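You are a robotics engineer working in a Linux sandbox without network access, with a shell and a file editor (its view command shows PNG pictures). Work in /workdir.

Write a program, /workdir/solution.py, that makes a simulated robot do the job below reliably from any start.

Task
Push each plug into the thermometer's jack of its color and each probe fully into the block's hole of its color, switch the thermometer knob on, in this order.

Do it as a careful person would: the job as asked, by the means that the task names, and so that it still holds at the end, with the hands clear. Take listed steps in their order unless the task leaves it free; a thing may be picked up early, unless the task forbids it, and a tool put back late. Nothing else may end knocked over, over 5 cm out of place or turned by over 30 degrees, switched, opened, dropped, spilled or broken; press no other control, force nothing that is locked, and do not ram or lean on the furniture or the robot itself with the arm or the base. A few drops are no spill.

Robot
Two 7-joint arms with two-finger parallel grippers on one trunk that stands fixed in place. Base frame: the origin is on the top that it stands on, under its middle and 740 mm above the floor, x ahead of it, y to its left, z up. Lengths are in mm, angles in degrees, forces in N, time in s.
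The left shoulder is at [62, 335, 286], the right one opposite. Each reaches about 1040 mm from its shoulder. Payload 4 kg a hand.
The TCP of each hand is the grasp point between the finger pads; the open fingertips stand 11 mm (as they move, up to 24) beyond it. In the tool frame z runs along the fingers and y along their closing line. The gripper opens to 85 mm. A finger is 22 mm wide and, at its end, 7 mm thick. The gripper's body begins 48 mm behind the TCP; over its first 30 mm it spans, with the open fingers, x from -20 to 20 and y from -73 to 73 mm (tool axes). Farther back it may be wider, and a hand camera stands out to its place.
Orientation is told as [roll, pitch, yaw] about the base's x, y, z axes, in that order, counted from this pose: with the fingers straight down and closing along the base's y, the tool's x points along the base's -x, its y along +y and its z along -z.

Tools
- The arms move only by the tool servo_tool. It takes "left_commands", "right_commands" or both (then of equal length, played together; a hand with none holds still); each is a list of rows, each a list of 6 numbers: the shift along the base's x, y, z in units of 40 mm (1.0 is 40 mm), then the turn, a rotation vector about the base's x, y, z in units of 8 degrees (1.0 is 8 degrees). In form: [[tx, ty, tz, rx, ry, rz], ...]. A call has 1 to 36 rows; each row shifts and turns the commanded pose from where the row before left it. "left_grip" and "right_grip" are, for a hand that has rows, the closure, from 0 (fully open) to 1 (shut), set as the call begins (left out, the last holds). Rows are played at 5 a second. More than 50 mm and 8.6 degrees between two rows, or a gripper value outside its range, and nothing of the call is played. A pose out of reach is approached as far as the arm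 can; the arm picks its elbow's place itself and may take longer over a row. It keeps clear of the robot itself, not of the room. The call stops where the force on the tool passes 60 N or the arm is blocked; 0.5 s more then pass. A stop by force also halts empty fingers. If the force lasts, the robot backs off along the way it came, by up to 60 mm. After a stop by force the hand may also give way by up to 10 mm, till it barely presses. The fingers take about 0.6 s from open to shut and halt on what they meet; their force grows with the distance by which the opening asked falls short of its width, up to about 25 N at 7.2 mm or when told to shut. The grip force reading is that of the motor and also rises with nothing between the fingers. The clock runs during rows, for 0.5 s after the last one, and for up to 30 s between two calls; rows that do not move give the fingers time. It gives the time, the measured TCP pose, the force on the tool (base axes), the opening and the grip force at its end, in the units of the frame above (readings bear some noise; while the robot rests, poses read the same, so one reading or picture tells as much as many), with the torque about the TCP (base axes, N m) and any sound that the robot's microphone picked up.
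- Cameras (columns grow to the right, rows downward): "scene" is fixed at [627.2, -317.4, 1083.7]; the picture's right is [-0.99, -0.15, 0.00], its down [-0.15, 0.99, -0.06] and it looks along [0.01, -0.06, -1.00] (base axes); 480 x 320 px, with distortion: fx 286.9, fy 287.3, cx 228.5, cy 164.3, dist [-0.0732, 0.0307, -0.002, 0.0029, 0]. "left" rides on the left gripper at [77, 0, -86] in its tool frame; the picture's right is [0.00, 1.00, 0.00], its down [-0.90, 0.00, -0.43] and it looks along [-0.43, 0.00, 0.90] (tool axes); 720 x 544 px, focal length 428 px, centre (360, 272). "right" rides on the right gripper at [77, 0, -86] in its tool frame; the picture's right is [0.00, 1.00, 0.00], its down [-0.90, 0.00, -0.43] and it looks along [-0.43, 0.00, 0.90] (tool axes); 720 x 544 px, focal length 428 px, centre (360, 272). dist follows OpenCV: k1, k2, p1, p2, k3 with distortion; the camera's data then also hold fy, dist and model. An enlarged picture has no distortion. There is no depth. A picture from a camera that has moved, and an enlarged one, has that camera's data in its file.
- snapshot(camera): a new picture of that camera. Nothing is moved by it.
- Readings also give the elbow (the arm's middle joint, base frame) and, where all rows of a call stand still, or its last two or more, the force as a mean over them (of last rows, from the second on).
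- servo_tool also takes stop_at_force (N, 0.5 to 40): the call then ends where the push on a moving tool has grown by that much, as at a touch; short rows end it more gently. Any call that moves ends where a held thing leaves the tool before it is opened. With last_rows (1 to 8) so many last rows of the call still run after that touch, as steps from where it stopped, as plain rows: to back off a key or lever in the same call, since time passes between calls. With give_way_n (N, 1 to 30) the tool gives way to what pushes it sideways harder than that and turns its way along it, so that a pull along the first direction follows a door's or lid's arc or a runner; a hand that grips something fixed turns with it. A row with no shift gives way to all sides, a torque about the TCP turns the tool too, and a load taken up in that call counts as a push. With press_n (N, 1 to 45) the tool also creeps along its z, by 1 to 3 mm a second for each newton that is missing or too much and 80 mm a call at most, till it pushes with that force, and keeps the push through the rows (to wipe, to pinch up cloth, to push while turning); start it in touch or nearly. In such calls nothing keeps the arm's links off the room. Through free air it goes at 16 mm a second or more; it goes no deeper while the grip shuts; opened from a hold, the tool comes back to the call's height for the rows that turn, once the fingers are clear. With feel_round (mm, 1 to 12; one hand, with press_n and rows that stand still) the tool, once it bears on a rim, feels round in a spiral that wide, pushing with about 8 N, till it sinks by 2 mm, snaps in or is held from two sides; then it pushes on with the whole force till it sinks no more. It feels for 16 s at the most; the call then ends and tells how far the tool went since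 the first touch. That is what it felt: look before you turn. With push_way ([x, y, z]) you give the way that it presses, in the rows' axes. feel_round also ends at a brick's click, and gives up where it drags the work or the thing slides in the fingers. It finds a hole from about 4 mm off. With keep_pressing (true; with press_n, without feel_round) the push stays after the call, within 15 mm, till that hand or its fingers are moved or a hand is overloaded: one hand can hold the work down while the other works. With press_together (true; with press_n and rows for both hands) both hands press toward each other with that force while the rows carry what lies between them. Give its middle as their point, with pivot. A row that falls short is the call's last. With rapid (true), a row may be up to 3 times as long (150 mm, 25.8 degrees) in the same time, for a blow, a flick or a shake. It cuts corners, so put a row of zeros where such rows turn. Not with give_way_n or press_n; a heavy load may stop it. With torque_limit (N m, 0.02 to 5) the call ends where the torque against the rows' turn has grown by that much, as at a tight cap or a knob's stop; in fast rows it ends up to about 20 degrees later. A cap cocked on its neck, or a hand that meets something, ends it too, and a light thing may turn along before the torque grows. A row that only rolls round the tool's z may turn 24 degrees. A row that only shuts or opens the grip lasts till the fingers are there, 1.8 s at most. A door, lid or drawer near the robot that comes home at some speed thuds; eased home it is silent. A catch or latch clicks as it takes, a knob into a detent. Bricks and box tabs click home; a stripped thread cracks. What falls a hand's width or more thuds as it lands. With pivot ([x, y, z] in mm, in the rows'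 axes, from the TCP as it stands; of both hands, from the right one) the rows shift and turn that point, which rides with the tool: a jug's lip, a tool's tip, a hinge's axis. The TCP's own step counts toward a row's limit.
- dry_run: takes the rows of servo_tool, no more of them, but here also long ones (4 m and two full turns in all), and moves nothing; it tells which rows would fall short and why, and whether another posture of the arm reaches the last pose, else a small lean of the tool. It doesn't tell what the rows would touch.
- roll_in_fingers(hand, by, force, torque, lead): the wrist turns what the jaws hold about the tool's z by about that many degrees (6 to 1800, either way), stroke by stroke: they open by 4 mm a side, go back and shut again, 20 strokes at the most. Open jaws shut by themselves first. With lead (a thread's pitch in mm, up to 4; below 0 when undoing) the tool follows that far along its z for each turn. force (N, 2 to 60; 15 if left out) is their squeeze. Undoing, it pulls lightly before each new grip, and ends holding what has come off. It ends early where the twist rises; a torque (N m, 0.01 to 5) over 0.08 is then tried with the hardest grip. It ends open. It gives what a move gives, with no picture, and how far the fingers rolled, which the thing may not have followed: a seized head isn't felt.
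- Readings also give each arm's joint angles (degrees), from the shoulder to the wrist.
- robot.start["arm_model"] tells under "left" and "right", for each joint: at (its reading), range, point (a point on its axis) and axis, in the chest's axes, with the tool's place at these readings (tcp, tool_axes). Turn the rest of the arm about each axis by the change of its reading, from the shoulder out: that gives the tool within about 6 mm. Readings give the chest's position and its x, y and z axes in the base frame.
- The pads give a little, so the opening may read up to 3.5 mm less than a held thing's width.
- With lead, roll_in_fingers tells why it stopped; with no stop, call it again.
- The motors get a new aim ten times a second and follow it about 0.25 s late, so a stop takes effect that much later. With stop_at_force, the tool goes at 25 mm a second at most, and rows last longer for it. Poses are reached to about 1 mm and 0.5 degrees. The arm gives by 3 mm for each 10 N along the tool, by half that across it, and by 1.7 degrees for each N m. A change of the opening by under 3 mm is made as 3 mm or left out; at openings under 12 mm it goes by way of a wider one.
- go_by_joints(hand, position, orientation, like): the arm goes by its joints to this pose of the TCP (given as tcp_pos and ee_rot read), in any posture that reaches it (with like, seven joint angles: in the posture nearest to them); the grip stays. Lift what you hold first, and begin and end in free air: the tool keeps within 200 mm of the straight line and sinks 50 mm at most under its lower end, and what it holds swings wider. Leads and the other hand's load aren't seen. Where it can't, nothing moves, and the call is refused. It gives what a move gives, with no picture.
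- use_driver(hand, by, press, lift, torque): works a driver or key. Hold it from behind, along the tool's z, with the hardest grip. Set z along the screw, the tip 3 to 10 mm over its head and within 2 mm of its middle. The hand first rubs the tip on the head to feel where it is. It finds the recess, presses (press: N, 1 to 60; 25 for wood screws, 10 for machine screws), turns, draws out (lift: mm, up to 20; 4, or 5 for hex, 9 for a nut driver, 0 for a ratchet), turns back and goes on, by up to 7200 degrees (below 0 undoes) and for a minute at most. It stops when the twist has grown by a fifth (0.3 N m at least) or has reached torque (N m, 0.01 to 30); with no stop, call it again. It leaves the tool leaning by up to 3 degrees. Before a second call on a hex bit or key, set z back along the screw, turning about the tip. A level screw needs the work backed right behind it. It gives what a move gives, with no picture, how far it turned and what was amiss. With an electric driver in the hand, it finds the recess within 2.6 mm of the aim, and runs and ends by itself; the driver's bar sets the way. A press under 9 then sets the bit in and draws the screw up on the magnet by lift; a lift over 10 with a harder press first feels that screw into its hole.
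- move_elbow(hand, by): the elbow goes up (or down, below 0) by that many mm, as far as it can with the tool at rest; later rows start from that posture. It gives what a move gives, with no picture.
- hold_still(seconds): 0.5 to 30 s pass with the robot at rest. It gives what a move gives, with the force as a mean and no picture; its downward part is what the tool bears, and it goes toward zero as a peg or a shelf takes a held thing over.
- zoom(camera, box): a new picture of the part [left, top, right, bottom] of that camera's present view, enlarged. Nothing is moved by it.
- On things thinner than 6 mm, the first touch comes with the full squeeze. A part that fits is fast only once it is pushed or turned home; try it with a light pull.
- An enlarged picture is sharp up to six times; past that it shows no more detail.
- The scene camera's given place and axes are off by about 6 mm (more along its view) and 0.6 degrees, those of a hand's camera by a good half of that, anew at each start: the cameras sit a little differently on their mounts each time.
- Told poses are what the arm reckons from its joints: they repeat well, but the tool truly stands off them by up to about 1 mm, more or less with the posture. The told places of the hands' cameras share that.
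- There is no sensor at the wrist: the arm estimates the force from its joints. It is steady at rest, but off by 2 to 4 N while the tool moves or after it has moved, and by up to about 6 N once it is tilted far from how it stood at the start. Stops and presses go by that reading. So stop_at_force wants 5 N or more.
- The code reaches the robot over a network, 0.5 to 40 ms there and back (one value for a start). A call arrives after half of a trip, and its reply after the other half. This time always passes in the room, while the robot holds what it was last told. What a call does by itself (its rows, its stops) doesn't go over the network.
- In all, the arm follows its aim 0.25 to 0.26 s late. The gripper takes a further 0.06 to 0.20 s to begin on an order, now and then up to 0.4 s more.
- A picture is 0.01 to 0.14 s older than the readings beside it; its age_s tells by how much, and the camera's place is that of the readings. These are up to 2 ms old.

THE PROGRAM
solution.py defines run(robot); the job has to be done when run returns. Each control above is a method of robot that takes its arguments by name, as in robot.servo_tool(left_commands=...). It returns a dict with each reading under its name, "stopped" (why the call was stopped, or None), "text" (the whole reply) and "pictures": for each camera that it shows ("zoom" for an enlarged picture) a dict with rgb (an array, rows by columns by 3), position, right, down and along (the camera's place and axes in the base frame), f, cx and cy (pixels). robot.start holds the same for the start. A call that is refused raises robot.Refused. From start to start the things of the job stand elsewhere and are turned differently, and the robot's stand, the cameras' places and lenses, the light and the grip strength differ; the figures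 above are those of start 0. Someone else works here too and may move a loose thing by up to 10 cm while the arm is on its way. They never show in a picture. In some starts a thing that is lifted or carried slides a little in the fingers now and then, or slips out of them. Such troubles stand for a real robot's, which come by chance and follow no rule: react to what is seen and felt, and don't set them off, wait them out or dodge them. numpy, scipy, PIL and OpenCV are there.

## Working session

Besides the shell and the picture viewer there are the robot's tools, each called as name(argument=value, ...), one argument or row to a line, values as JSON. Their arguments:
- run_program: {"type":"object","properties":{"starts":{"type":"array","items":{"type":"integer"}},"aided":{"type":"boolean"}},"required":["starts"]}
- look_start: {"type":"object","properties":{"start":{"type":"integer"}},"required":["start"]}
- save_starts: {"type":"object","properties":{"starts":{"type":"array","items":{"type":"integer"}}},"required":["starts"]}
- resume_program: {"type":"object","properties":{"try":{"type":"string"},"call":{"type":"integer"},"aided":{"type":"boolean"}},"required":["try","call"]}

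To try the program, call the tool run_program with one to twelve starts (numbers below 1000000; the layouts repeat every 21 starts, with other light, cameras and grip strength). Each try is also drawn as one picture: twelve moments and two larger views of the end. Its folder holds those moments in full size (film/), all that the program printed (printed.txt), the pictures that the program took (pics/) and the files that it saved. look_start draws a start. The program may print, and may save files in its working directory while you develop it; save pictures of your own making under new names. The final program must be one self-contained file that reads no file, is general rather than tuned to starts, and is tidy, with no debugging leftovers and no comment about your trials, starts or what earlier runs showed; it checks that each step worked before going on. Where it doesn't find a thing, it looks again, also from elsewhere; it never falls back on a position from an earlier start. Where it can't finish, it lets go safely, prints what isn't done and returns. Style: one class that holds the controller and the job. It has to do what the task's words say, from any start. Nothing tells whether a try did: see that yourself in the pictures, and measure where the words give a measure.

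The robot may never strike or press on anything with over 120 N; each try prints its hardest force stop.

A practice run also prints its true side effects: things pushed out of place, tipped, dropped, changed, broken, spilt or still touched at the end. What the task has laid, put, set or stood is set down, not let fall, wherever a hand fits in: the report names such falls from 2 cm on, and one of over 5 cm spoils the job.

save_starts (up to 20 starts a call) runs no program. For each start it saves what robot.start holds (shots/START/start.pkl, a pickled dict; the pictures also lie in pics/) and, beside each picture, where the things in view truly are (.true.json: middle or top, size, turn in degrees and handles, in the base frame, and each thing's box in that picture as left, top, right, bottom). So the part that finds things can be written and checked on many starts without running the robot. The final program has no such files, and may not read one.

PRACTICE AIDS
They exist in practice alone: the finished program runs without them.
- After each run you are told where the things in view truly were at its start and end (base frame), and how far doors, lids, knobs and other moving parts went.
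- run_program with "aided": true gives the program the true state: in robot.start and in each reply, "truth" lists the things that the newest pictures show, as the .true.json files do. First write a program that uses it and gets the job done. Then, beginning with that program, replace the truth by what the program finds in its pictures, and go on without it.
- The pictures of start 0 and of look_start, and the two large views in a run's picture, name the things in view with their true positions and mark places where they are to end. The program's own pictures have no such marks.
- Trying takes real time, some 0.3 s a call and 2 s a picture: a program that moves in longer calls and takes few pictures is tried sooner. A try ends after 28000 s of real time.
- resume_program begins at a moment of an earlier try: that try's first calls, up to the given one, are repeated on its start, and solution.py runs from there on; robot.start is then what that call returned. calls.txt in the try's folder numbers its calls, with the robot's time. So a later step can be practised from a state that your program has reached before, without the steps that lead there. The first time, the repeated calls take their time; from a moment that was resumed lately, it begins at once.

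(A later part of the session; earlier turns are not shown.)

run_program(
  starts=[222,223,224,225,226,227,229,230,233,235,237,240],
  aided=true,
)

```text
start 222: the program ran to its end; ended at 2289 s after 1226 calls; force stops 0; side effects: none; picture: runs/055_start222/film.png
truly, at the start (base frame, mm): red lead middle [871.0, -473.0, 2.0]; red plug middle [806.0, -582.0, 6.0], turned -41.0 degrees; red probe middle [750.0, -579.0, 7.0], turned -41.0 degrees; yellow lead middle [812.0, -416.0, 2.0]; yellow plug middle [744.0, -523.0, 6.0], turned -41.0 degrees; yellow probe middle [690.0, -520.0, 7.0], turned -41.0 degrees; green lead middle [528.0, -69.0, 2.0]; green plug middle [464.0, -178.0, 6.0], turned -40.0 degrees; green probe middle [409.0, -176.0, 7.0], turned -40.0 degrees; blue lead middle [1015.0, -497.0, 2.0]; blue plug middle [950.0, -603.0, 6.0], turned -72.0 degrees; blue probe middle [904.0, -572.0, 7.0], turned -72.0 degrees; purple lead middle [566.0, -141.0, 2.0]; purple plug middle [507.0, -253.0, 6.0], turned -37.0 degrees; purple probe middle [453.0, -254.0, 7.0], turned -37.0 degrees; thermometer knob middle [649.0, -449.0, 43.0], turned to 0.0 degrees (shut 0.0, open 90.0)
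truly, at the end (base frame, mm): red lead middle [668.0, -295.0, 115.0]; red plug middle [595.0, -287.0, 46.0], turned -103.0 degrees; red probe middle [657.0, -259.0, 70.0], turned 133.0 degrees; yellow lead middle [708.0, -349.0, 103.0]; yellow plug middle [620.0, -321.0, 46.0], turned -137.0 degrees; yellow probe middle [694.0, -279.0, 70.0], turned -100.0 degrees; green lead middle [663.0, -287.0, 103.0]; green plug middle [644.0, -355.0, 46.0], turned -60.0 degrees; green probe middle [731.0, -299.0, 70.0], turned -67.0 degrees; blue lead middle [761.0, -339.0, 107.0]; blue plug middle [669.0, -389.0, 46.0], turned -70.0 degrees; blue probe middle [768.0, -319.0, 70.0], turned 77.0 degrees; purple lead middle [719.0, -332.0, 105.0]; purple plug middle [693.0, -423.0, 46.0], turned -49.0 degrees; purple probe middle [805.0, -339.0, 70.0], turned 89.0 degrees; thermometer knob middle [648.0, -448.0, 43.0], turned to 90.0 degrees (shut 0.0, open 90.0)
truly, parts that move: thermometer knob turns from 0 (shut) to 90 (open) degrees: 0 at the start, 0 to 90 on the way, 90 at the end
All plugs and probes are in, and the knob is on.
real 2618 s

start 223: the program ran to its end; ended at 1587 s after 918 calls; force stops 0; side effects: none; picture: runs/055_start223/film.png
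truly, at the start (base frame, mm): red lead middle [908.0, -465.0, 2.0]; red plug middle [829.0, -564.0, 6.0], turned -48.0 degrees; red probe middle [775.0, -554.0, 7.0], turned -48.0 degrees; yellow lead middle [820.0, -379.0, 2.0]; yellow plug middle [768.0, -494.0, 6.0], turned -34.0 degrees; yellow probe middle [713.0, -499.0, 7.0], turned -34.0 degrees; green lead middle [580.0, -35.0, 1.0]; green plug middle [536.0, -136.0, 6.0], turned -19.0 degrees; green probe middle [484.0, -155.0, 7.0], turned -18.0 degrees; blue lead middle [950.0, -539.0, 2.0]; blue plug middle [873.0, -640.0, 6.0], turned -47.0 degrees; blue probe middle [819.0, -632.0, 7.0], turned -47.0 degrees; purple lead middle [576.0, -163.0, 2.0]; purple plug middle [512.0, -272.0, 6.0], turned -40.0 degrees; purple probe middle [457.0, -271.0, 7.0], turned -40.0 degrees; thermometer knob middle [654.0, -453.0, 43.0], turned to 0.0 degrees (shut 0.0, open 90.0)
truly, at the end (base frame, mm): red lead middle [571.0, -214.0, 78.0]; red plug middle [571.0, -289.0, 46.0], turned -44.0 degrees; red probe middle [654.0, -222.0, 70.0], turned 170.0 degrees; yellow lead middle [624.0, -235.0, 102.0]; yellow plug middle [600.0, -320.0, 46.0], turned -53.0 degrees; yellow probe middle [677.0, -258.0, 70.0], turned 75.0 degrees; green lead middle [721.0, -327.0, 101.0]; green plug middle [629.0, -351.0, 46.0], turned -5.0 degrees; green probe middle [700.0, -293.0, 70.0], turned 21.0 degrees; blue lead middle [691.0, -283.0, 101.0]; blue plug middle [657.0, -381.0, 46.0], turned -77.0 degrees; blue probe middle [723.0, -328.0, 70.0], turned -83.0 degrees; purple lead middle [683.0, -344.0, 73.0]; purple plug middle [686.0, -412.0, 46.0], turned -49.0 degrees; purple probe middle [745.0, -363.0, 70.0],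 turned 69.0 degrees; thermometer knob middle [643.0, -443.0, 43.0], turned to 90.0 degrees (shut 0.0, open 90.0)
truly, parts that move: thermometer knob turns from 0 (shut) to 90 (open) degrees: 0 at the start, 0 to 90 on the way, 90 at the end
All plugs and probes are in, and the knob is on.
real 1388 s

start 224: the program ran to its end; ended at 2401 s after 1180 calls; force stops 0; side effects: none; picture: runs/055_start224/film.png
truly, at the start (base frame, mm): red lead middle [937.0, -425.0, 2.0]; red plug middle [874.0, -534.0, 6.0], turned -41.0 degrees; red probe middle [819.0, -531.0, 7.0], turned -41.0 degrees; yellow lead middle [816.0, -499.0, 2.0]; yellow plug middle [734.0, -599.0, 6.0], turned -69.0 degrees; yellow probe middle [686.0, -571.0, 7.0], turned -69.0 degrees; green lead middle [556.0, -89.0, 2.0]; green plug middle [482.0, -192.0, 6.0], turned -46.0 degrees; green probe middle [427.0, -184.0, 7.0], turned -46.0 degrees; blue lead middle [932.0, -526.0, 2.0]; blue plug middle [858.0, -628.0, 6.0], turned -46.0 degrees; blue probe middle [803.0, -621.0, 7.0], turned -46.0 degrees; purple lead middle [634.0, -128.0, 2.0]; purple plug middle [567.0, -236.0, 6.0], turned -45.0 degrees; purple probe middle [513.0, -230.0, 7.0], turned -45.0 degrees; thermometer knob middle [651.0, -460.0, 43.0], turned to 0.0 degrees (shut 0.0, open 90.0)
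truly, at the end (base frame, mm): red lead middle [401.0, -156.0, 78.0]; red plug middle [472.0, -252.0, 46.0], turned -89.0 degrees; red probe middle [406.0, -66.0, 70.0], turned -126.0 degrees; yellow lead middle [464.0, -368.0, 34.0]; yellow plug middle [483.0, -293.0, 46.0], turned -86.0 degrees; green lead middle [483.0, -210.0, 66.0]; green plug middle [494.0, -333.0, 46.0], turned -68.0 degrees; green probe middle [473.0, -116.0, 70.0], turned -72.0 degrees; blue lead middle [382.0, -356.0, 29.0]; blue plug middle [505.0, -374.0, 48.0], turned -108.0 degrees; blue probe middle [366.0, -337.0, 7.0], turned -140.0 degrees; purple lead middle [523.0, -289.0, 86.0]; purple plug middle [516.0, -414.0, 46.0], turned -82.0 degrees; purple probe middle [541.0, -167.0, 70.0], turned -109.0 degrees; thermometer knob middle [464.0, -422.0, 43.0], turned to 0.0 degrees (shut 0.0, open 90.0); meat thermometer middle [466.0, -341.0, 17.0], turned -75.0 degrees
truly, parts that move: thermometer knob turns from 0 (shut) to 90 (open) degrees: 0 at the start, 0 to 0 on the way, 0 at the end
Setback in install yellow probe - the fingers did not close on it alone
Setback in install yellow probe - there is no way to grip it
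Setback in install yellow probe - there is no way to grip it
Setback in install yellow probe - there is no way to grip it
Setback in install yellow probe - there is no way to grip it
Setback in install yellow probe - there is no way to grip it
Giving up: not every probe could be seated.
Not done: the yellow probe is not fully in; the knob is not on.
real 2124 s

start 225: the program ran to its end; ended at 1354 s after 786 calls; force stops 0; side effects: none; picture: runs/055_start225/film.png
truly, at the start (base frame, mm): red lead middle [933.0, -429.0, 3.0]; red plug middle [870.0, -540.0, 6.0], turned -39.0 degrees; red probe middle [816.0, -539.0, 7.0], turned -41.0 degrees; yellow lead middle [866.0, -421.0, 3.0]; yellow plug middle [782.0, -514.0, 6.0], turned -41.0 degrees; yellow probe middle [728.0, -503.0, 7.0], turned -53.0 degrees; green lead middle [467.0, -90.0, 2.0]; green plug middle [444.0, -215.0, 6.0], turned -20.0 degrees; green probe middle [392.0, -232.0, 7.0], turned -20.0 degrees; blue lead middle [969.0, -522.0, 2.0]; blue plug middle [918.0, -638.0, 6.0], turned -34.0 degrees; blue probe middle [863.0, -642.0, 7.0], turned -34.0 degrees; purple lead middle [581.0, -147.0, 2.0]; purple plug middle [522.0, -259.0, 6.0], turned -37.0 degrees; purple probe middle [467.0, -260.0, 7.0], turned -37.0 degrees; thermometer knob middle [658.0, -453.0, 43.0], turned to 0.0 degrees (shut 0.0, open 90.0)
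truly, at the end (base frame, mm): red lead middle [654.0, -337.0, 120.0]; red plug middle [563.0, -311.0, 46.0], turned -95.0 degrees; red probe middle [661.0, -243.0, 70.0], turned 60.0 degrees; yellow lead middle [694.0, -360.0, 108.0]; yellow plug middle [595.0, -337.0, 46.0], turned -53.0 degrees; yellow probe middle [687.0, -276.0, 70.0], turned 126.0 degrees; green lead middle [679.0, -277.0, 92.0]; green plug middle [628.0, -364.0, 46.0], turned -42.0 degrees; green probe middle [715.0, -308.0, 70.0], turned 17.0 degrees; blue lead middle [754.0, -404.0, 91.0]; blue plug middle [661.0, -390.0, 46.0], turned 22.0 degrees; blue probe middle [742.0, -340.0, 70.0], turned -148.0 degrees; purple lead middle [692.0, -352.0, 83.0]; purple plug middle [693.0, -417.0, 46.0], turned -41.0 degrees; purple probe middle [768.0, -372.0, 70.0], turned 67.0 degrees; thermometer knob middle [656.0, -453.0, 43.0], turned to 90.0 degrees (shut 0.0, open 90.0)
truly, parts that move: thermometer knob turns from 0 (shut) to 90 (open) degrees: 0 at the start, 0 to 90 on the way, 90 at the end
All plugs and probes are in, and the knob is on.
real 1240 s

start 226: the program ran to its end; ended at 2455 s after 1108 calls; force stops 0; side effects: none; picture: runs/055_start226/film.png
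truly, at the start (base frame, mm): red lead middle [964.0, -443.0, 4.0]; red plug middle [877.0, -521.0, 7.0], turned -42.0 degrees; red probe middle [822.0, -516.0, 7.0], turned -42.0 degrees; yellow lead middle [838.0, -503.0, 3.0]; yellow plug middle [743.0, -587.0, 6.0], turned -58.0 degrees; yellow probe middle [692.0, -569.0, 7.0], turned -58.0 degrees; green lead middle [488.0, -107.0, 2.0]; green plug middle [435.0, -222.0, 6.0], turned -34.0 degrees; green probe middle [380.0, -226.0, 7.0], turned -34.0 degrees; blue lead middle [891.0, -475.0, 3.0]; blue plug middle [885.0, -601.0, 6.0], turned -15.0 degrees; blue probe middle [835.0, -625.0, 7.0], turned -13.0 degrees; purple lead middle [556.0, -210.0, 2.0]; purple plug middle [480.0, -311.0, 6.0], turned -47.0 degrees; purple probe middle [425.0, -303.0, 7.0], turned -47.0 degrees; thermometer knob middle [667.0, -441.0, 43.0], turned to 0.0 degrees (shut 0.0, open 90.0)
truly, at the end (base frame, mm): red lead middle [904.0, -492.0, 9.0]; red plug middle [827.0, -562.0, 7.0], turned 124.0 degrees; red probe middle [770.0, -588.0, 10.0], turned 105.0 degrees; yellow lead middle [705.0, -395.0, 40.0]; yellow plug middle [613.0, -322.0, 46.0], turned 5.0 degrees; yellow probe middle [721.0, -593.0, 7.0], turned -159.0 degrees; green lead middle [572.0, -266.0, 61.0]; green plug middle [643.0, -350.0, 46.0], turned -41.0 degrees; green probe middle [370.0, -198.0, 7.0], turned 72.0 degrees; blue lead middle [805.0, -478.0, 5.0]; blue plug middle [869.0, -585.0, 6.0], turned -156.0 degrees; blue probe middle [816.0, -635.0, 7.0], turned -177.0 degrees; purple lead middle [617.0, -299.0, 48.0]; purple plug middle [706.0, -407.0, 46.0], turned -83.0 degrees; purple probe middle [416.0, -294.0, 7.0], turned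 -63.0 degrees; thermometer knob middle [666.0, -441.0, 43.0], turned to 0.0 degrees (shut 0.0, open 90.0)
truly, parts that move: thermometer knob turns from 0 (shut) to 90 (open) degrees: 0 at the start, 0 to 0 on the way, 0 at the end
Setback in install red plug - the fingers did not close on it alone
Setback in install red plug - it lies otherwise than it seemed
Setback in install red plug - it lies otherwise than it seemed
Setback in install red plug - the fingers did not close on it alone
Setback in install red plug - the fingers did not close on it alone
Setback in install red plug - it lies otherwise than it seemed
Giving up: not every plug could be seated.
Not done: the red plug is not fully in; the blue plug is not fully in; the red probe is not fully in; the yellow probe is not fully in; the green probe is not fully in; the blue probe is not fully in; the purple probe is not fully in; the knob is not on.
real 2130 s

start 227: the program ran to its end; ended at 1792 s after 1022 calls; force stops 0; side effects: none; picture: runs/055_start227/film.png
truly, at the start (base frame, mm): red lead middle [913.0, -429.0, 2.0]; red plug middle [853.0, -541.0, 6.0], turned -38.0 degrees; red probe middle [797.0, -540.0, 7.0], turned -38.0 degrees; yellow lead middle [823.0, -376.0, 2.0]; yellow plug middle [773.0, -493.0, 6.0], turned -33.0 degrees; yellow probe middle [718.0, -498.0, 7.0], turned -33.0 degrees; green lead middle [592.0, -64.0, 2.0]; green plug middle [519.0, -162.0, 6.0], turned -60.0 degrees; green probe middle [469.0, -142.0, 7.0], turned -60.0 degrees; blue lead middle [939.0, -499.0, 2.0]; blue plug middle [907.0, -621.0, 6.0], turned -24.0 degrees; blue probe middle [853.0, -634.0, 7.0], turned -24.0 degrees; purple lead middle [535.0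, -186.0, 3.0]; purple plug middle [469.0, -285.0, 6.0], turned -30.0 degrees; purple probe middle [415.0, -293.0, 7.0], turned -30.0 degrees; thermometer knob middle [663.0, -443.0, 43.0], turned to 0.0 degrees (shut 0.0, open 90.0)
truly, at the end (base frame, mm): red lead middle [584.0, -210.0, 79.0]; red plug middle [593.0, -282.0, 46.0], turned -43.0 degrees; red probe middle [660.0, -216.0, 70.0], turned 137.0 degrees; yellow lead middle [612.0, -226.0, 94.0]; yellow plug middle [619.0, -315.0, 46.0], turned -117.0 degrees; yellow probe middle [687.0, -248.0, 70.0], turned 101.0 degrees; green lead middle [674.0, -273.0, 94.0]; green plug middle [645.0, -348.0, 46.0], turned -63.0 degrees; green probe middle [715.0, -279.0, 70.0], turned -165.0 degrees; blue lead middle [742.0, -334.0, 116.0]; blue plug middle [671.0, -381.0, 46.0], turned 95.0 degrees; blue probe middle [743.0, -311.0, 70.0], turned 162.0 degrees; purple lead middle [704.0, -334.0, 98.0]; purple plug middle [697.0, -414.0, 46.0], turned -53.0 degrees; purple probe middle [771.0, -342.0, 70.0], turned -56.0 degrees; thermometer knob middle [653.0, -441.0, 43.0], turned to 90.0 degrees (shut 0.0, open 90.0)
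truly, parts that move: thermometer knob turns from 0 (shut) to 90 (open) degrees: 0 at the start, 0 to 90 on the way, 90 at the end
Setback in install yellow plug - it is not in its socket
All plugs and probes are in, and the knob is on.
real 1737 s

start 229: the program ran to its end; ended at 1603 s after 935 calls; force stops 0; side effects: none; picture: runs/055_start229/film.png
truly, at the start (base frame, mm): red lead middle [884.0, -483.0, 2.0]; red plug middle [814.0, -588.0, 6.0], turned -46.0 degrees; red probe middle [758.0, -581.0, 7.0], turned -46.0 degrees; yellow lead middle [797.0, -418.0, 2.0]; yellow plug middle [750.0, -530.0, 6.0], turned -21.0 degrees; yellow probe middle [699.0, -547.0, 7.0], turned -21.0 degrees; green lead middle [593.0, -69.0, 3.0]; green plug middle [522.0, -155.0, 6.0], turned -26.0 degrees; green probe middle [464.0, -160.0, 7.0], turned -32.0 degrees; blue lead middle [921.0, -533.0, 2.0]; blue plug middle [865.0, -646.0, 6.0], turned -36.0 degrees; blue probe middle [810.0, -649.0, 7.0], turned -36.0 degrees; purple lead middle [548.0, -132.0, 2.0]; purple plug middle [510.0, -253.0, 6.0], turned -27.0 degrees; purple probe middle [456.0, -263.0, 7.0], turned -27.0 degrees; thermometer knob middle [636.0, -467.0, 43.0], turned to 0.0 degrees (shut 0.0, open 90.0)
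truly, at the end (base frame, mm): red lead middle [585.0, -274.0, 81.0]; red plug middle [584.0, -297.0, 46.0], turned 32.0 degrees; red probe middle [644.0, -252.0, 70.0], turned -157.0 degrees; yellow lead middle [679.0, -331.0, 111.0]; yellow plug middle [607.0, -332.0, 46.0], turned -177.0 degrees; yellow probe middle [675.0, -280.0, 70.0], turned 26.0 degrees; green lead middle [738.0, -362.0, 91.0]; green plug middle [631.0, -366.0, 46.0], turned -54.0 degrees; green probe middle [706.0, -308.0, 70.0], turned -118.0 degrees; blue lead middle [756.0, -365.0, 119.0]; blue plug middle [655.0, -401.0, 46.0], turned -63.0 degrees; blue probe middle [737.0, -336.0, 70.0], turned -68.0 degrees; purple lead middle [672.0, -368.0, 91.0]; purple plug middle [678.0, -436.0, 46.0], turned -95.0 degrees; purple probe middle [768.0, -365.0, 70.0], turned 13.0 degrees; thermometer knob middle [632.0, -460.0, 43.0], turned to 90.0 degrees (shut 0.0, open 90.0)
truly, parts that move: thermometer knob turns from 0 (shut) to 90 (open) degrees: 0 at the start, 0 to 90 on the way, 90 at the end
Setback in install purple plug - the fingers did not close on it alone
Setback in install purple plug - the fingers did not close on it alone
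Setback in install green plug - the fingers did not close on it alone
Setback in install green plug - the hand does not get where it is sent
All plugs and probes are in, and the knob is on.
real 1391 s

start 230: the program ran to its end; ended at 1224 s after 733 calls; force stops 0; side effects: none; picture: runs/055_start230/film.png
truly, at the start (base frame, mm): red lead middle [874.0, -494.0, 2.0]; red plug middle [797.0, -593.0, 6.0], turned -48.0 degrees; red probe middle [742.0, -584.0, 7.0], turned -48.0 degrees; yellow lead middle [840.0, -342.0, 2.0]; yellow plug middle [814.0, -466.0, 6.0], turned -21.0 degrees; yellow probe middle [762.0, -482.0, 7.0], turned -21.0 degrees; green lead middle [494.0, -97.0, 2.0]; green plug middle [440.0, -211.0, 6.0], turned -35.0 degrees; green probe middle [385.0, -215.0, 7.0], turned -35.0 degrees; blue lead middle [941.0, -606.0, 2.0]; blue plug middle [850.0, -693.0, 6.0], turned -56.0 degrees; blue probe middle [797.0, -676.0, 7.0], turned -56.0 degrees; purple lead middle [555.0, -149.0, 2.0]; purple plug middle [511.0, -268.0, 6.0], turned -30.0 degrees; purple probe middle [457.0, -276.0, 7.0], turned -30.0 degrees; thermometer knob middle [658.0, -456.0, 43.0], turned to 0.0 degrees (shut 0.0, open 90.0)
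truly, at the end (base frame, mm): red lead middle [589.0, -236.0, 71.0]; red plug middle [583.0, -307.0, 46.0], turned -71.0 degrees; red probe middle [651.0, -232.0, 70.0], turned 140.0 degrees; yellow lead middle [695.0, -359.0, 116.0]; yellow plug middle [608.0, -340.0, 46.0], turned -75.0 degrees; yellow probe middle [678.0, -264.0, 70.0], turned -114.0 degrees; green lead middle [644.0, -290.0, 75.0]; green plug middle [634.0, -373.0, 46.0], turned -56.0 degrees; green probe middle [706.0, -296.0, 70.0], turned -89.0 degrees; blue lead middle [758.0, -389.0, 88.0]; blue plug middle [660.0, -407.0, 46.0], turned -69.0 degrees; blue probe middle [733.0, -328.0, 70.0], turned -80.0 degrees; purple lead middle [683.0, -354.0, 95.0]; purple plug middle [685.0, -440.0, 46.0], turned -55.0 degrees; purple probe middle [760.0, -360.0, 70.0], turned -26.0 degrees; thermometer knob middle [640.0, -467.0, 43.0], turned to 89.8 degrees (shut 0.0, open 90.0)
truly, parts that move: thermometer knob turns from 0 (shut) to 90 (open) degrees: 0 at the start, 0 to 89.8 on the way, 89.8 at the end
All plugs and probes are in, and the knob is on.
real 1118 s

start 233: the program ran to its end; ended at 3701 s after 2143 calls; force stops 1, the hardest at 60 N; side effects: th yellow plug on the floor; th yellow probe on the floor; picture: runs/055_start233/film.png
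truly, at the start (base frame, mm): red lead middle [869.0, -426.0, 3.0]; red plug middle [835.0, -551.0, 6.0], turned -27.0 degrees; red probe middle [782.0, -558.0, 7.0], turned -31.0 degrees; yellow lead middle [825.0, -437.0, 3.0]; yellow plug middle [739.0, -530.0, 6.0], turned -42.0 degrees; yellow probe middle [686.0, -516.0, 7.0], turned -49.0 degrees; green lead middle [530.0, -63.0, 2.0]; green plug middle [483.0, -181.0, 6.0], turned -31.0 degrees; green probe middle [429.0, -188.0, 7.0], turned -31.0 degrees; blue lead middle [944.0, -547.0, 2.0]; blue plug middle [881.0, -656.0, 6.0], turned -40.0 degrees; blue probe middle [825.0, -654.0, 7.0], turned -40.0 degrees; purple lead middle [561.0, -220.0, 2.0]; purple plug middle [474.0, -316.0, 6.0], turned -63.0 degrees; purple probe middle [425.0, -294.0, 7.0], turned -63.0 degrees; thermometer knob middle [663.0, -445.0, 43.0], turned to 0.0 degrees (shut 0.0, open 90.0)
truly, at the end (base frame, mm): red lead middle [735.0, -266.0, 53.0]; red plug middle [598.0, -268.0, 46.0], turned -45.0 degrees; red probe middle [753.0, -405.0, 7.0], turned 136.0 degrees; yellow lead middle [492.0, -568.0, -735.0]; green lead middle [617.0, -212.0, 52.0]; green plug middle [652.0, -332.0, 46.0], turned -55.0 degrees; green probe middle [417.0, -172.0, 7.0], turned -97.0 degrees; blue lead middle [944.0, -547.0, 2.0]; blue plug middle [881.0, -656.0, 6.0], turned -40.0 degrees; blue probe middle [825.0, -654.0, 7.0], turned -40.0 degrees; purple lead middle [644.0, -275.0, 69.0]; purple plug middle [706.0, -397.0, 46.0], turned -95.0 degrees; purple probe middle [452.0, -258.0, 7.0], turned -96.0 degrees; thermometer knob middle [662.0, -426.0, 43.0], turned to 0.0 degrees (shut 0.0, open 90.0); meat thermometer middle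 [630.0, -351.0, 17.0], turned -50.0 degrees; probe block middle [696.0, -282.0, 40.0], turned -50.0 degrees
truly, parts that move: thermometer knob turns from 0 (shut) to 90 (open) degrees: 0 at the start, 0 to 1.5 on the way, 0 at the end
Setback in install yellow plug - the fingers did not close on it alone
Setback in install yellow plug - it does not come to lie well
Setback in install yellow plug - it does not come to lie well
Setback in install yellow plug - it does not come to lie well
Setback in install yellow plug - it does not come to lie well
Setback in install yellow plug - it does not come to lie well
Giving up: not every plug could be seated.
Not done: the yellow plug is not fully in; the blue plug is not fully in; the red probe is not fully in; the yellow probe is not fully in; the green probe is not fully in; the blue probe is not fully in; the purple probe is not fully in; the knob is not on.
real 2501 s

start 235: the program ran to its end; ended at 1957 s after 1058 calls; force stops 0; side effects: none; picture: runs/055_start235/film.png
truly, at the start (base frame, mm): red lead middle [862.0, -489.0, 2.0]; red plug middle [794.0, -596.0, 6.0], turned -42.0 degrees; red probe middle [738.0, -591.0, 7.0], turned -42.0 degrees; yellow lead middle [809.0, -405.0, 2.0]; yellow plug middle [752.0, -518.0, 6.0], turned -36.0 degrees; yellow probe middle [698.0, -520.0, 7.0], turned -36.0 degrees; green lead middle [485.0, -105.0, 2.0]; green plug middle [436.0, -222.0, 6.0], turned -32.0 degrees; green probe middle [382.0, -227.0, 7.0], turned -32.0 degrees; blue lead middle [956.0, -502.0, 2.0]; blue plug middle [898.0, -614.0, 6.0], turned -37.0 degrees; blue probe middle [843.0, -615.0, 7.0], turned -37.0 degrees; purple lead middle [530.0, -179.0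, 2.0]; purple plug middle [484.0, -297.0, 6.0], turned -31.0 degrees; purple probe middle [429.0, -304.0, 7.0], turned -31.0 degrees; thermometer knob middle [654.0, -453.0, 43.0], turned to 0.0 degrees (shut 0.0, open 90.0)
truly, at the end (base frame, mm): red lead middle [565.0, -237.0, 84.0]; red plug middle [576.0, -301.0, 46.0], turned -65.0 degrees; red probe middle [648.0, -206.0, 70.0], turned 161.0 degrees; yellow lead middle [629.0, -343.0, 77.0]; yellow plug middle [606.0, -331.0, 46.0], turned -65.0 degrees; yellow probe middle [615.0, -314.0, 78.0], turned 62.0 degrees; green lead middle [645.0, -329.0, 84.0]; green plug middle [635.0, -361.0, 46.0], turned -38.0 degrees; green probe middle [699.0, -273.0, 70.0], turned -135.0 degrees; blue lead middle [729.0, -373.0, 86.0]; blue plug middle [665.0, -391.0, 46.0], turned -105.0 degrees; blue probe middle [724.0, -306.0, 70.0], turned -6.0 degrees; purple lead middle [674.0, -364.0, 83.0]; purple plug middle [694.0, -421.0, 46.0], turned -53.0 degrees; purple probe middle [750.0, -340.0, 70.0], turned 40.0 degrees; thermometer knob middle [653.0, -453.0, 43.0], turned to 0.0 degrees (shut 0.0, open 90.0)
truly, parts that move: thermometer knob turns from 0 (shut) to 90 (open) degrees: 0 at the start, 0 to 0 on the way, 0 at the end
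Setback in install yellow probe - it has slid to the very tips of the fingers
Setback in install yellow probe - the fingers did not close on it alone
Setback in install yellow probe - the fingers did not close on it alone
Setback in install yellow probe - there is no way to grip it
Setback in install yellow probe - there is no way to grip it
Setback in install yellow probe - there is no way to grip it
Giving up: not every probe could be seated.
Not done: the yellow probe is not fully in; the knob is not on.
real 1773 s

start 237: the program ran to its end; ended at 2001 s after 1186 calls; force stops 0; side effects: none; picture: runs/055_start237/film.png
truly, at the start (base frame, mm): red lead middle [888.0, -435.0, 2.0]; red plug middle [831.0, -548.0, 6.0], turned -36.0 degrees; red probe middle [776.0, -549.0, 7.0], turned -36.0 degrees; yellow lead middle [835.0, -404.0, 2.0]; yellow plug middle [763.0, -508.0, 6.0], turned -44.0 degrees; yellow probe middle [708.0, -503.0, 7.0], turned -44.0 degrees; green lead middle [524.0, -55.0, 2.0]; green plug middle [493.0, -177.0, 6.0], turned -24.0 degrees; green probe middle [440.0, -191.0, 7.0], turned -24.0 degrees; blue lead middle [1023.0, -480.0, 4.0]; blue plug middle [966.0, -588.0, 6.0], turned -64.0 degrees; blue probe middle [916.0, -565.0, 7.0], turned -64.0 degrees; purple lead middle [583.0, -184.0, 2.0]; purple plug middle [509.0, -289.0, 6.0], turned -51.0 degrees; purple probe middle [456.0, -278.0, 7.0], turned -51.0 degrees; thermometer knob middle [659.0, -458.0, 43.0], turned to 0.0 degrees (shut 0.0, open 90.0)
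truly, at the end (base frame, mm): red lead middle [602.0, -204.0, 86.0]; red plug middle [581.0, -307.0, 46.0], turned -61.0 degrees; red probe middle [707.0, -191.0, 70.0], turned 167.0 degrees; yellow lead middle [714.0, -291.0, 98.0]; yellow plug middle [611.0, -337.0, 46.0], turned -77.0 degrees; yellow probe middle [729.0, -226.0, 70.0], turned -118.0 degrees; green lead middle [723.0, -346.0, 78.0]; green plug middle [640.0, -367.0, 46.0], turned -41.0 degrees; green probe middle [779.0, -386.0, 7.0], turned -98.0 degrees; blue lead middle [745.0, -346.0, 107.0]; blue plug middle [670.0, -397.0, 46.0], turned -73.0 degrees; blue probe middle [781.0, -288.0, 76.0], turned 66.0 degrees; purple lead middle [709.0, -361.0, 77.0]; purple plug middle [699.0, -427.0, 46.0], turned 178.0 degrees; purple probe middle [795.0, -333.0, 70.0], turned -22.0 degrees; thermometer knob middle [658.0, -459.0, 43.0], turned to 0.0 degrees (shut 0.0, open 90.0)
truly, parts that move: thermometer knob turns from 0 (shut) to 90 (open) degrees: 0 at the start, 0 to 0 on the way, 0 at the end
Setback in install blue probe - row 1 steps farther than a row can; nothing moved
Setback in install blue probe - it slipped from the fingers
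Setback in install blue probe - it slipped from the fingers
Setback in install blue probe - it cannot be gripped in its socket
Setback in install blue probe - it is not in its socket
Setback in install blue probe - there is no way to grip it
Giving up: not every probe could be seated.
Not done: the blue probe is not fully in; the knob is not on.
real 2154 s

start 240: the program ran to its end; ended at 1493 s after 867 calls; force stops 0; side effects: none; picture: runs/055_start240/film.png
truly, at the start (base frame, mm): red lead middle [946.0, -433.0, 3.0]; red plug middle [865.0, -526.0, 6.0], turned -47.0 degrees; red probe middle [810.0, -517.0, 7.0], turned -47.0 degrees; yellow lead middle [784.0, -444.0, 2.0]; yellow plug middle [717.0, -547.0, 6.0], turned -34.0 degrees; yellow probe middle [663.0, -551.0, 7.0], turned -34.0 degrees; green lead middle [484.0, -100.0, 2.0]; green plug middle [433.0, -216.0, 6.0], turned -33.0 degrees; green probe middle [378.0, -220.0, 7.0], turned -33.0 degrees; blue lead middle [916.0, -499.0, 2.0]; blue plug middle [914.0, -625.0, 6.0], turned -11.0 degrees; blue probe middle [865.0, -651.0, 7.0], turned -11.0 degrees; purple lead middle [538.0, -193.0, 2.0]; purple plug middle [477.0, -304.0, 6.0], turned -38.0 degrees; purple probe middle [423.0, -305.0, 7.0], turned -38.0 degrees; thermometer knob middle [663.0, -442.0, 43.0], turned to 0.0 degrees (shut 0.0, open 90.0)
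truly, at the end (base frame, mm): red lead middle [654.0, -321.0, 114.0]; red plug middle [576.0, -295.0, 46.0], turned -53.0 degrees; red probe middle [649.0, -227.0, 70.0], turned 155.0 degrees; yellow lead middle [589.0, -286.0, 73.0]; yellow plug middle [607.0, -323.0, 46.0], turned -74.0 degrees; yellow probe middle [679.0, -257.0, 70.0], turned 115.0 degrees; green lead middle [652.0, -273.0, 87.0]; green plug middle [638.0, -351.0, 46.0], turned -46.0 degrees; green probe middle [708.0, -287.0, 70.0], turned 140.0 degrees; blue lead middle [768.0, -346.0, 110.0]; blue plug middle [669.0, -380.0, 46.0], turned 175.0 degrees; blue probe middle [738.0, -317.0, 70.0], turned 170.0 degrees; purple lead middle [679.0, -338.0, 89.0]; purple plug middle [701.0, -408.0, 46.0], turned -38.0 degrees; purple probe middle [768.0, -346.0, 70.0], turned 135.0 degrees; thermometer knob middle [661.0, -442.0, 43.0], turned to 90.0 degrees (shut 0.0, open 90.0)
truly, parts that move: thermometer knob turns from 0 (shut) to 90 (open) degrees: 0 at the start, 0 to 90 on the way, 90 at the end
All plugs and probes are in, and the knob is on.
real 1294 s
```

```bash
cd /workdir; export PYTHONPATH=$PYTHONPATH:tmp; python tmp/ev2.py 055_start237 | cut -c1-220 | head -120
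```

```text
055_start237 
21 purple plug 41 lay(713,59,150) 55 seat snap out=1 felt=-0.4 
86 green plug 108 seat snap out=0.5 felt=-0.4 
138 yellow plug 162 lay(774,59,15) 176 seat snap out=1.5 felt=-0.0 
207 red plug 231 lay(773,59,0) 248 seat snap out=1 felt=-0.1 
278 red probe park 297 lay(467,58,15) 
300 yellow probe park 318 lay(619,52,20) 
321 blue plug 324 turn(purple,-80) 354 lay(754,49,0) 373 seat snap out=0.5 felt=-0.1 
403 blue probe park 425 lay(963,93,155) 428 check_row out=-0.5 out=1.5 out=-1 out=-1 out=-0.5 
431 green probe 446 seat arch-1 pt=1.7,-0.9 snap out=0.5 felt=0.1 
481 purple probe 502 lay(930,58,160) 516 seat arch-1 pt=-0.6,-0.1 snap out=0.5 felt=0.0 
551 blue probe 555 turn(green,-80) pop 582 SNAG 582 lay(974,102,130) 598 lay(954,76,150) 613 seat arch-1 pt=-0.8,5.4 pt=-0.4,0.3 pt=0.5,-0.2 639 < enter False 639 draw_out arch-1 654 brush 666 brush pt=0.4,-0.5 out=6.5 o
755 blue probe out=11 felt=2.7 out=2.5 felt=Non out=2.5 felt=1.6 out=1.5 798 draw_out 803 !! draw_out it slipped from the fingers 
807 yellow probe 825 seat arch1 pt=-0.7,-1.3 snap out=-1.5 out=-0.5 felt=0.1 
869 red probe 888 seat arch-1 pt=0.1,0.3 snap out=-1.5 out=-0.5 felt=0.2 
928 blue probe out=11.5 felt=3.3 out=2.5 felt=2.5 out=3 felt=2.6 out=3 971 draw_out 974 !! draw_out it slipped from the fingers 
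978 blue probe out=10 felt=3.1 out=3 felt=2.5 out=4 felt=2.7 out=3 pop out=17.5 out=17 out=17.5 1051 !! grip_standing it cannot be gripped in its socket 
1051 blue probe out=17.5 felt=Non out=17.5 felt=Non out=17.5 felt=Non out=19 felt=Non out=17.5 felt=Non out=17.5 out=17.5 1121 !! grip_standing it is not in its socket 
1121 blue probe 1124 turn(green,-80) 1137 turn(green,-80) 1169 examine 1178 tow 1178 haul 1183 !! haul_in there is no way to grip it
```

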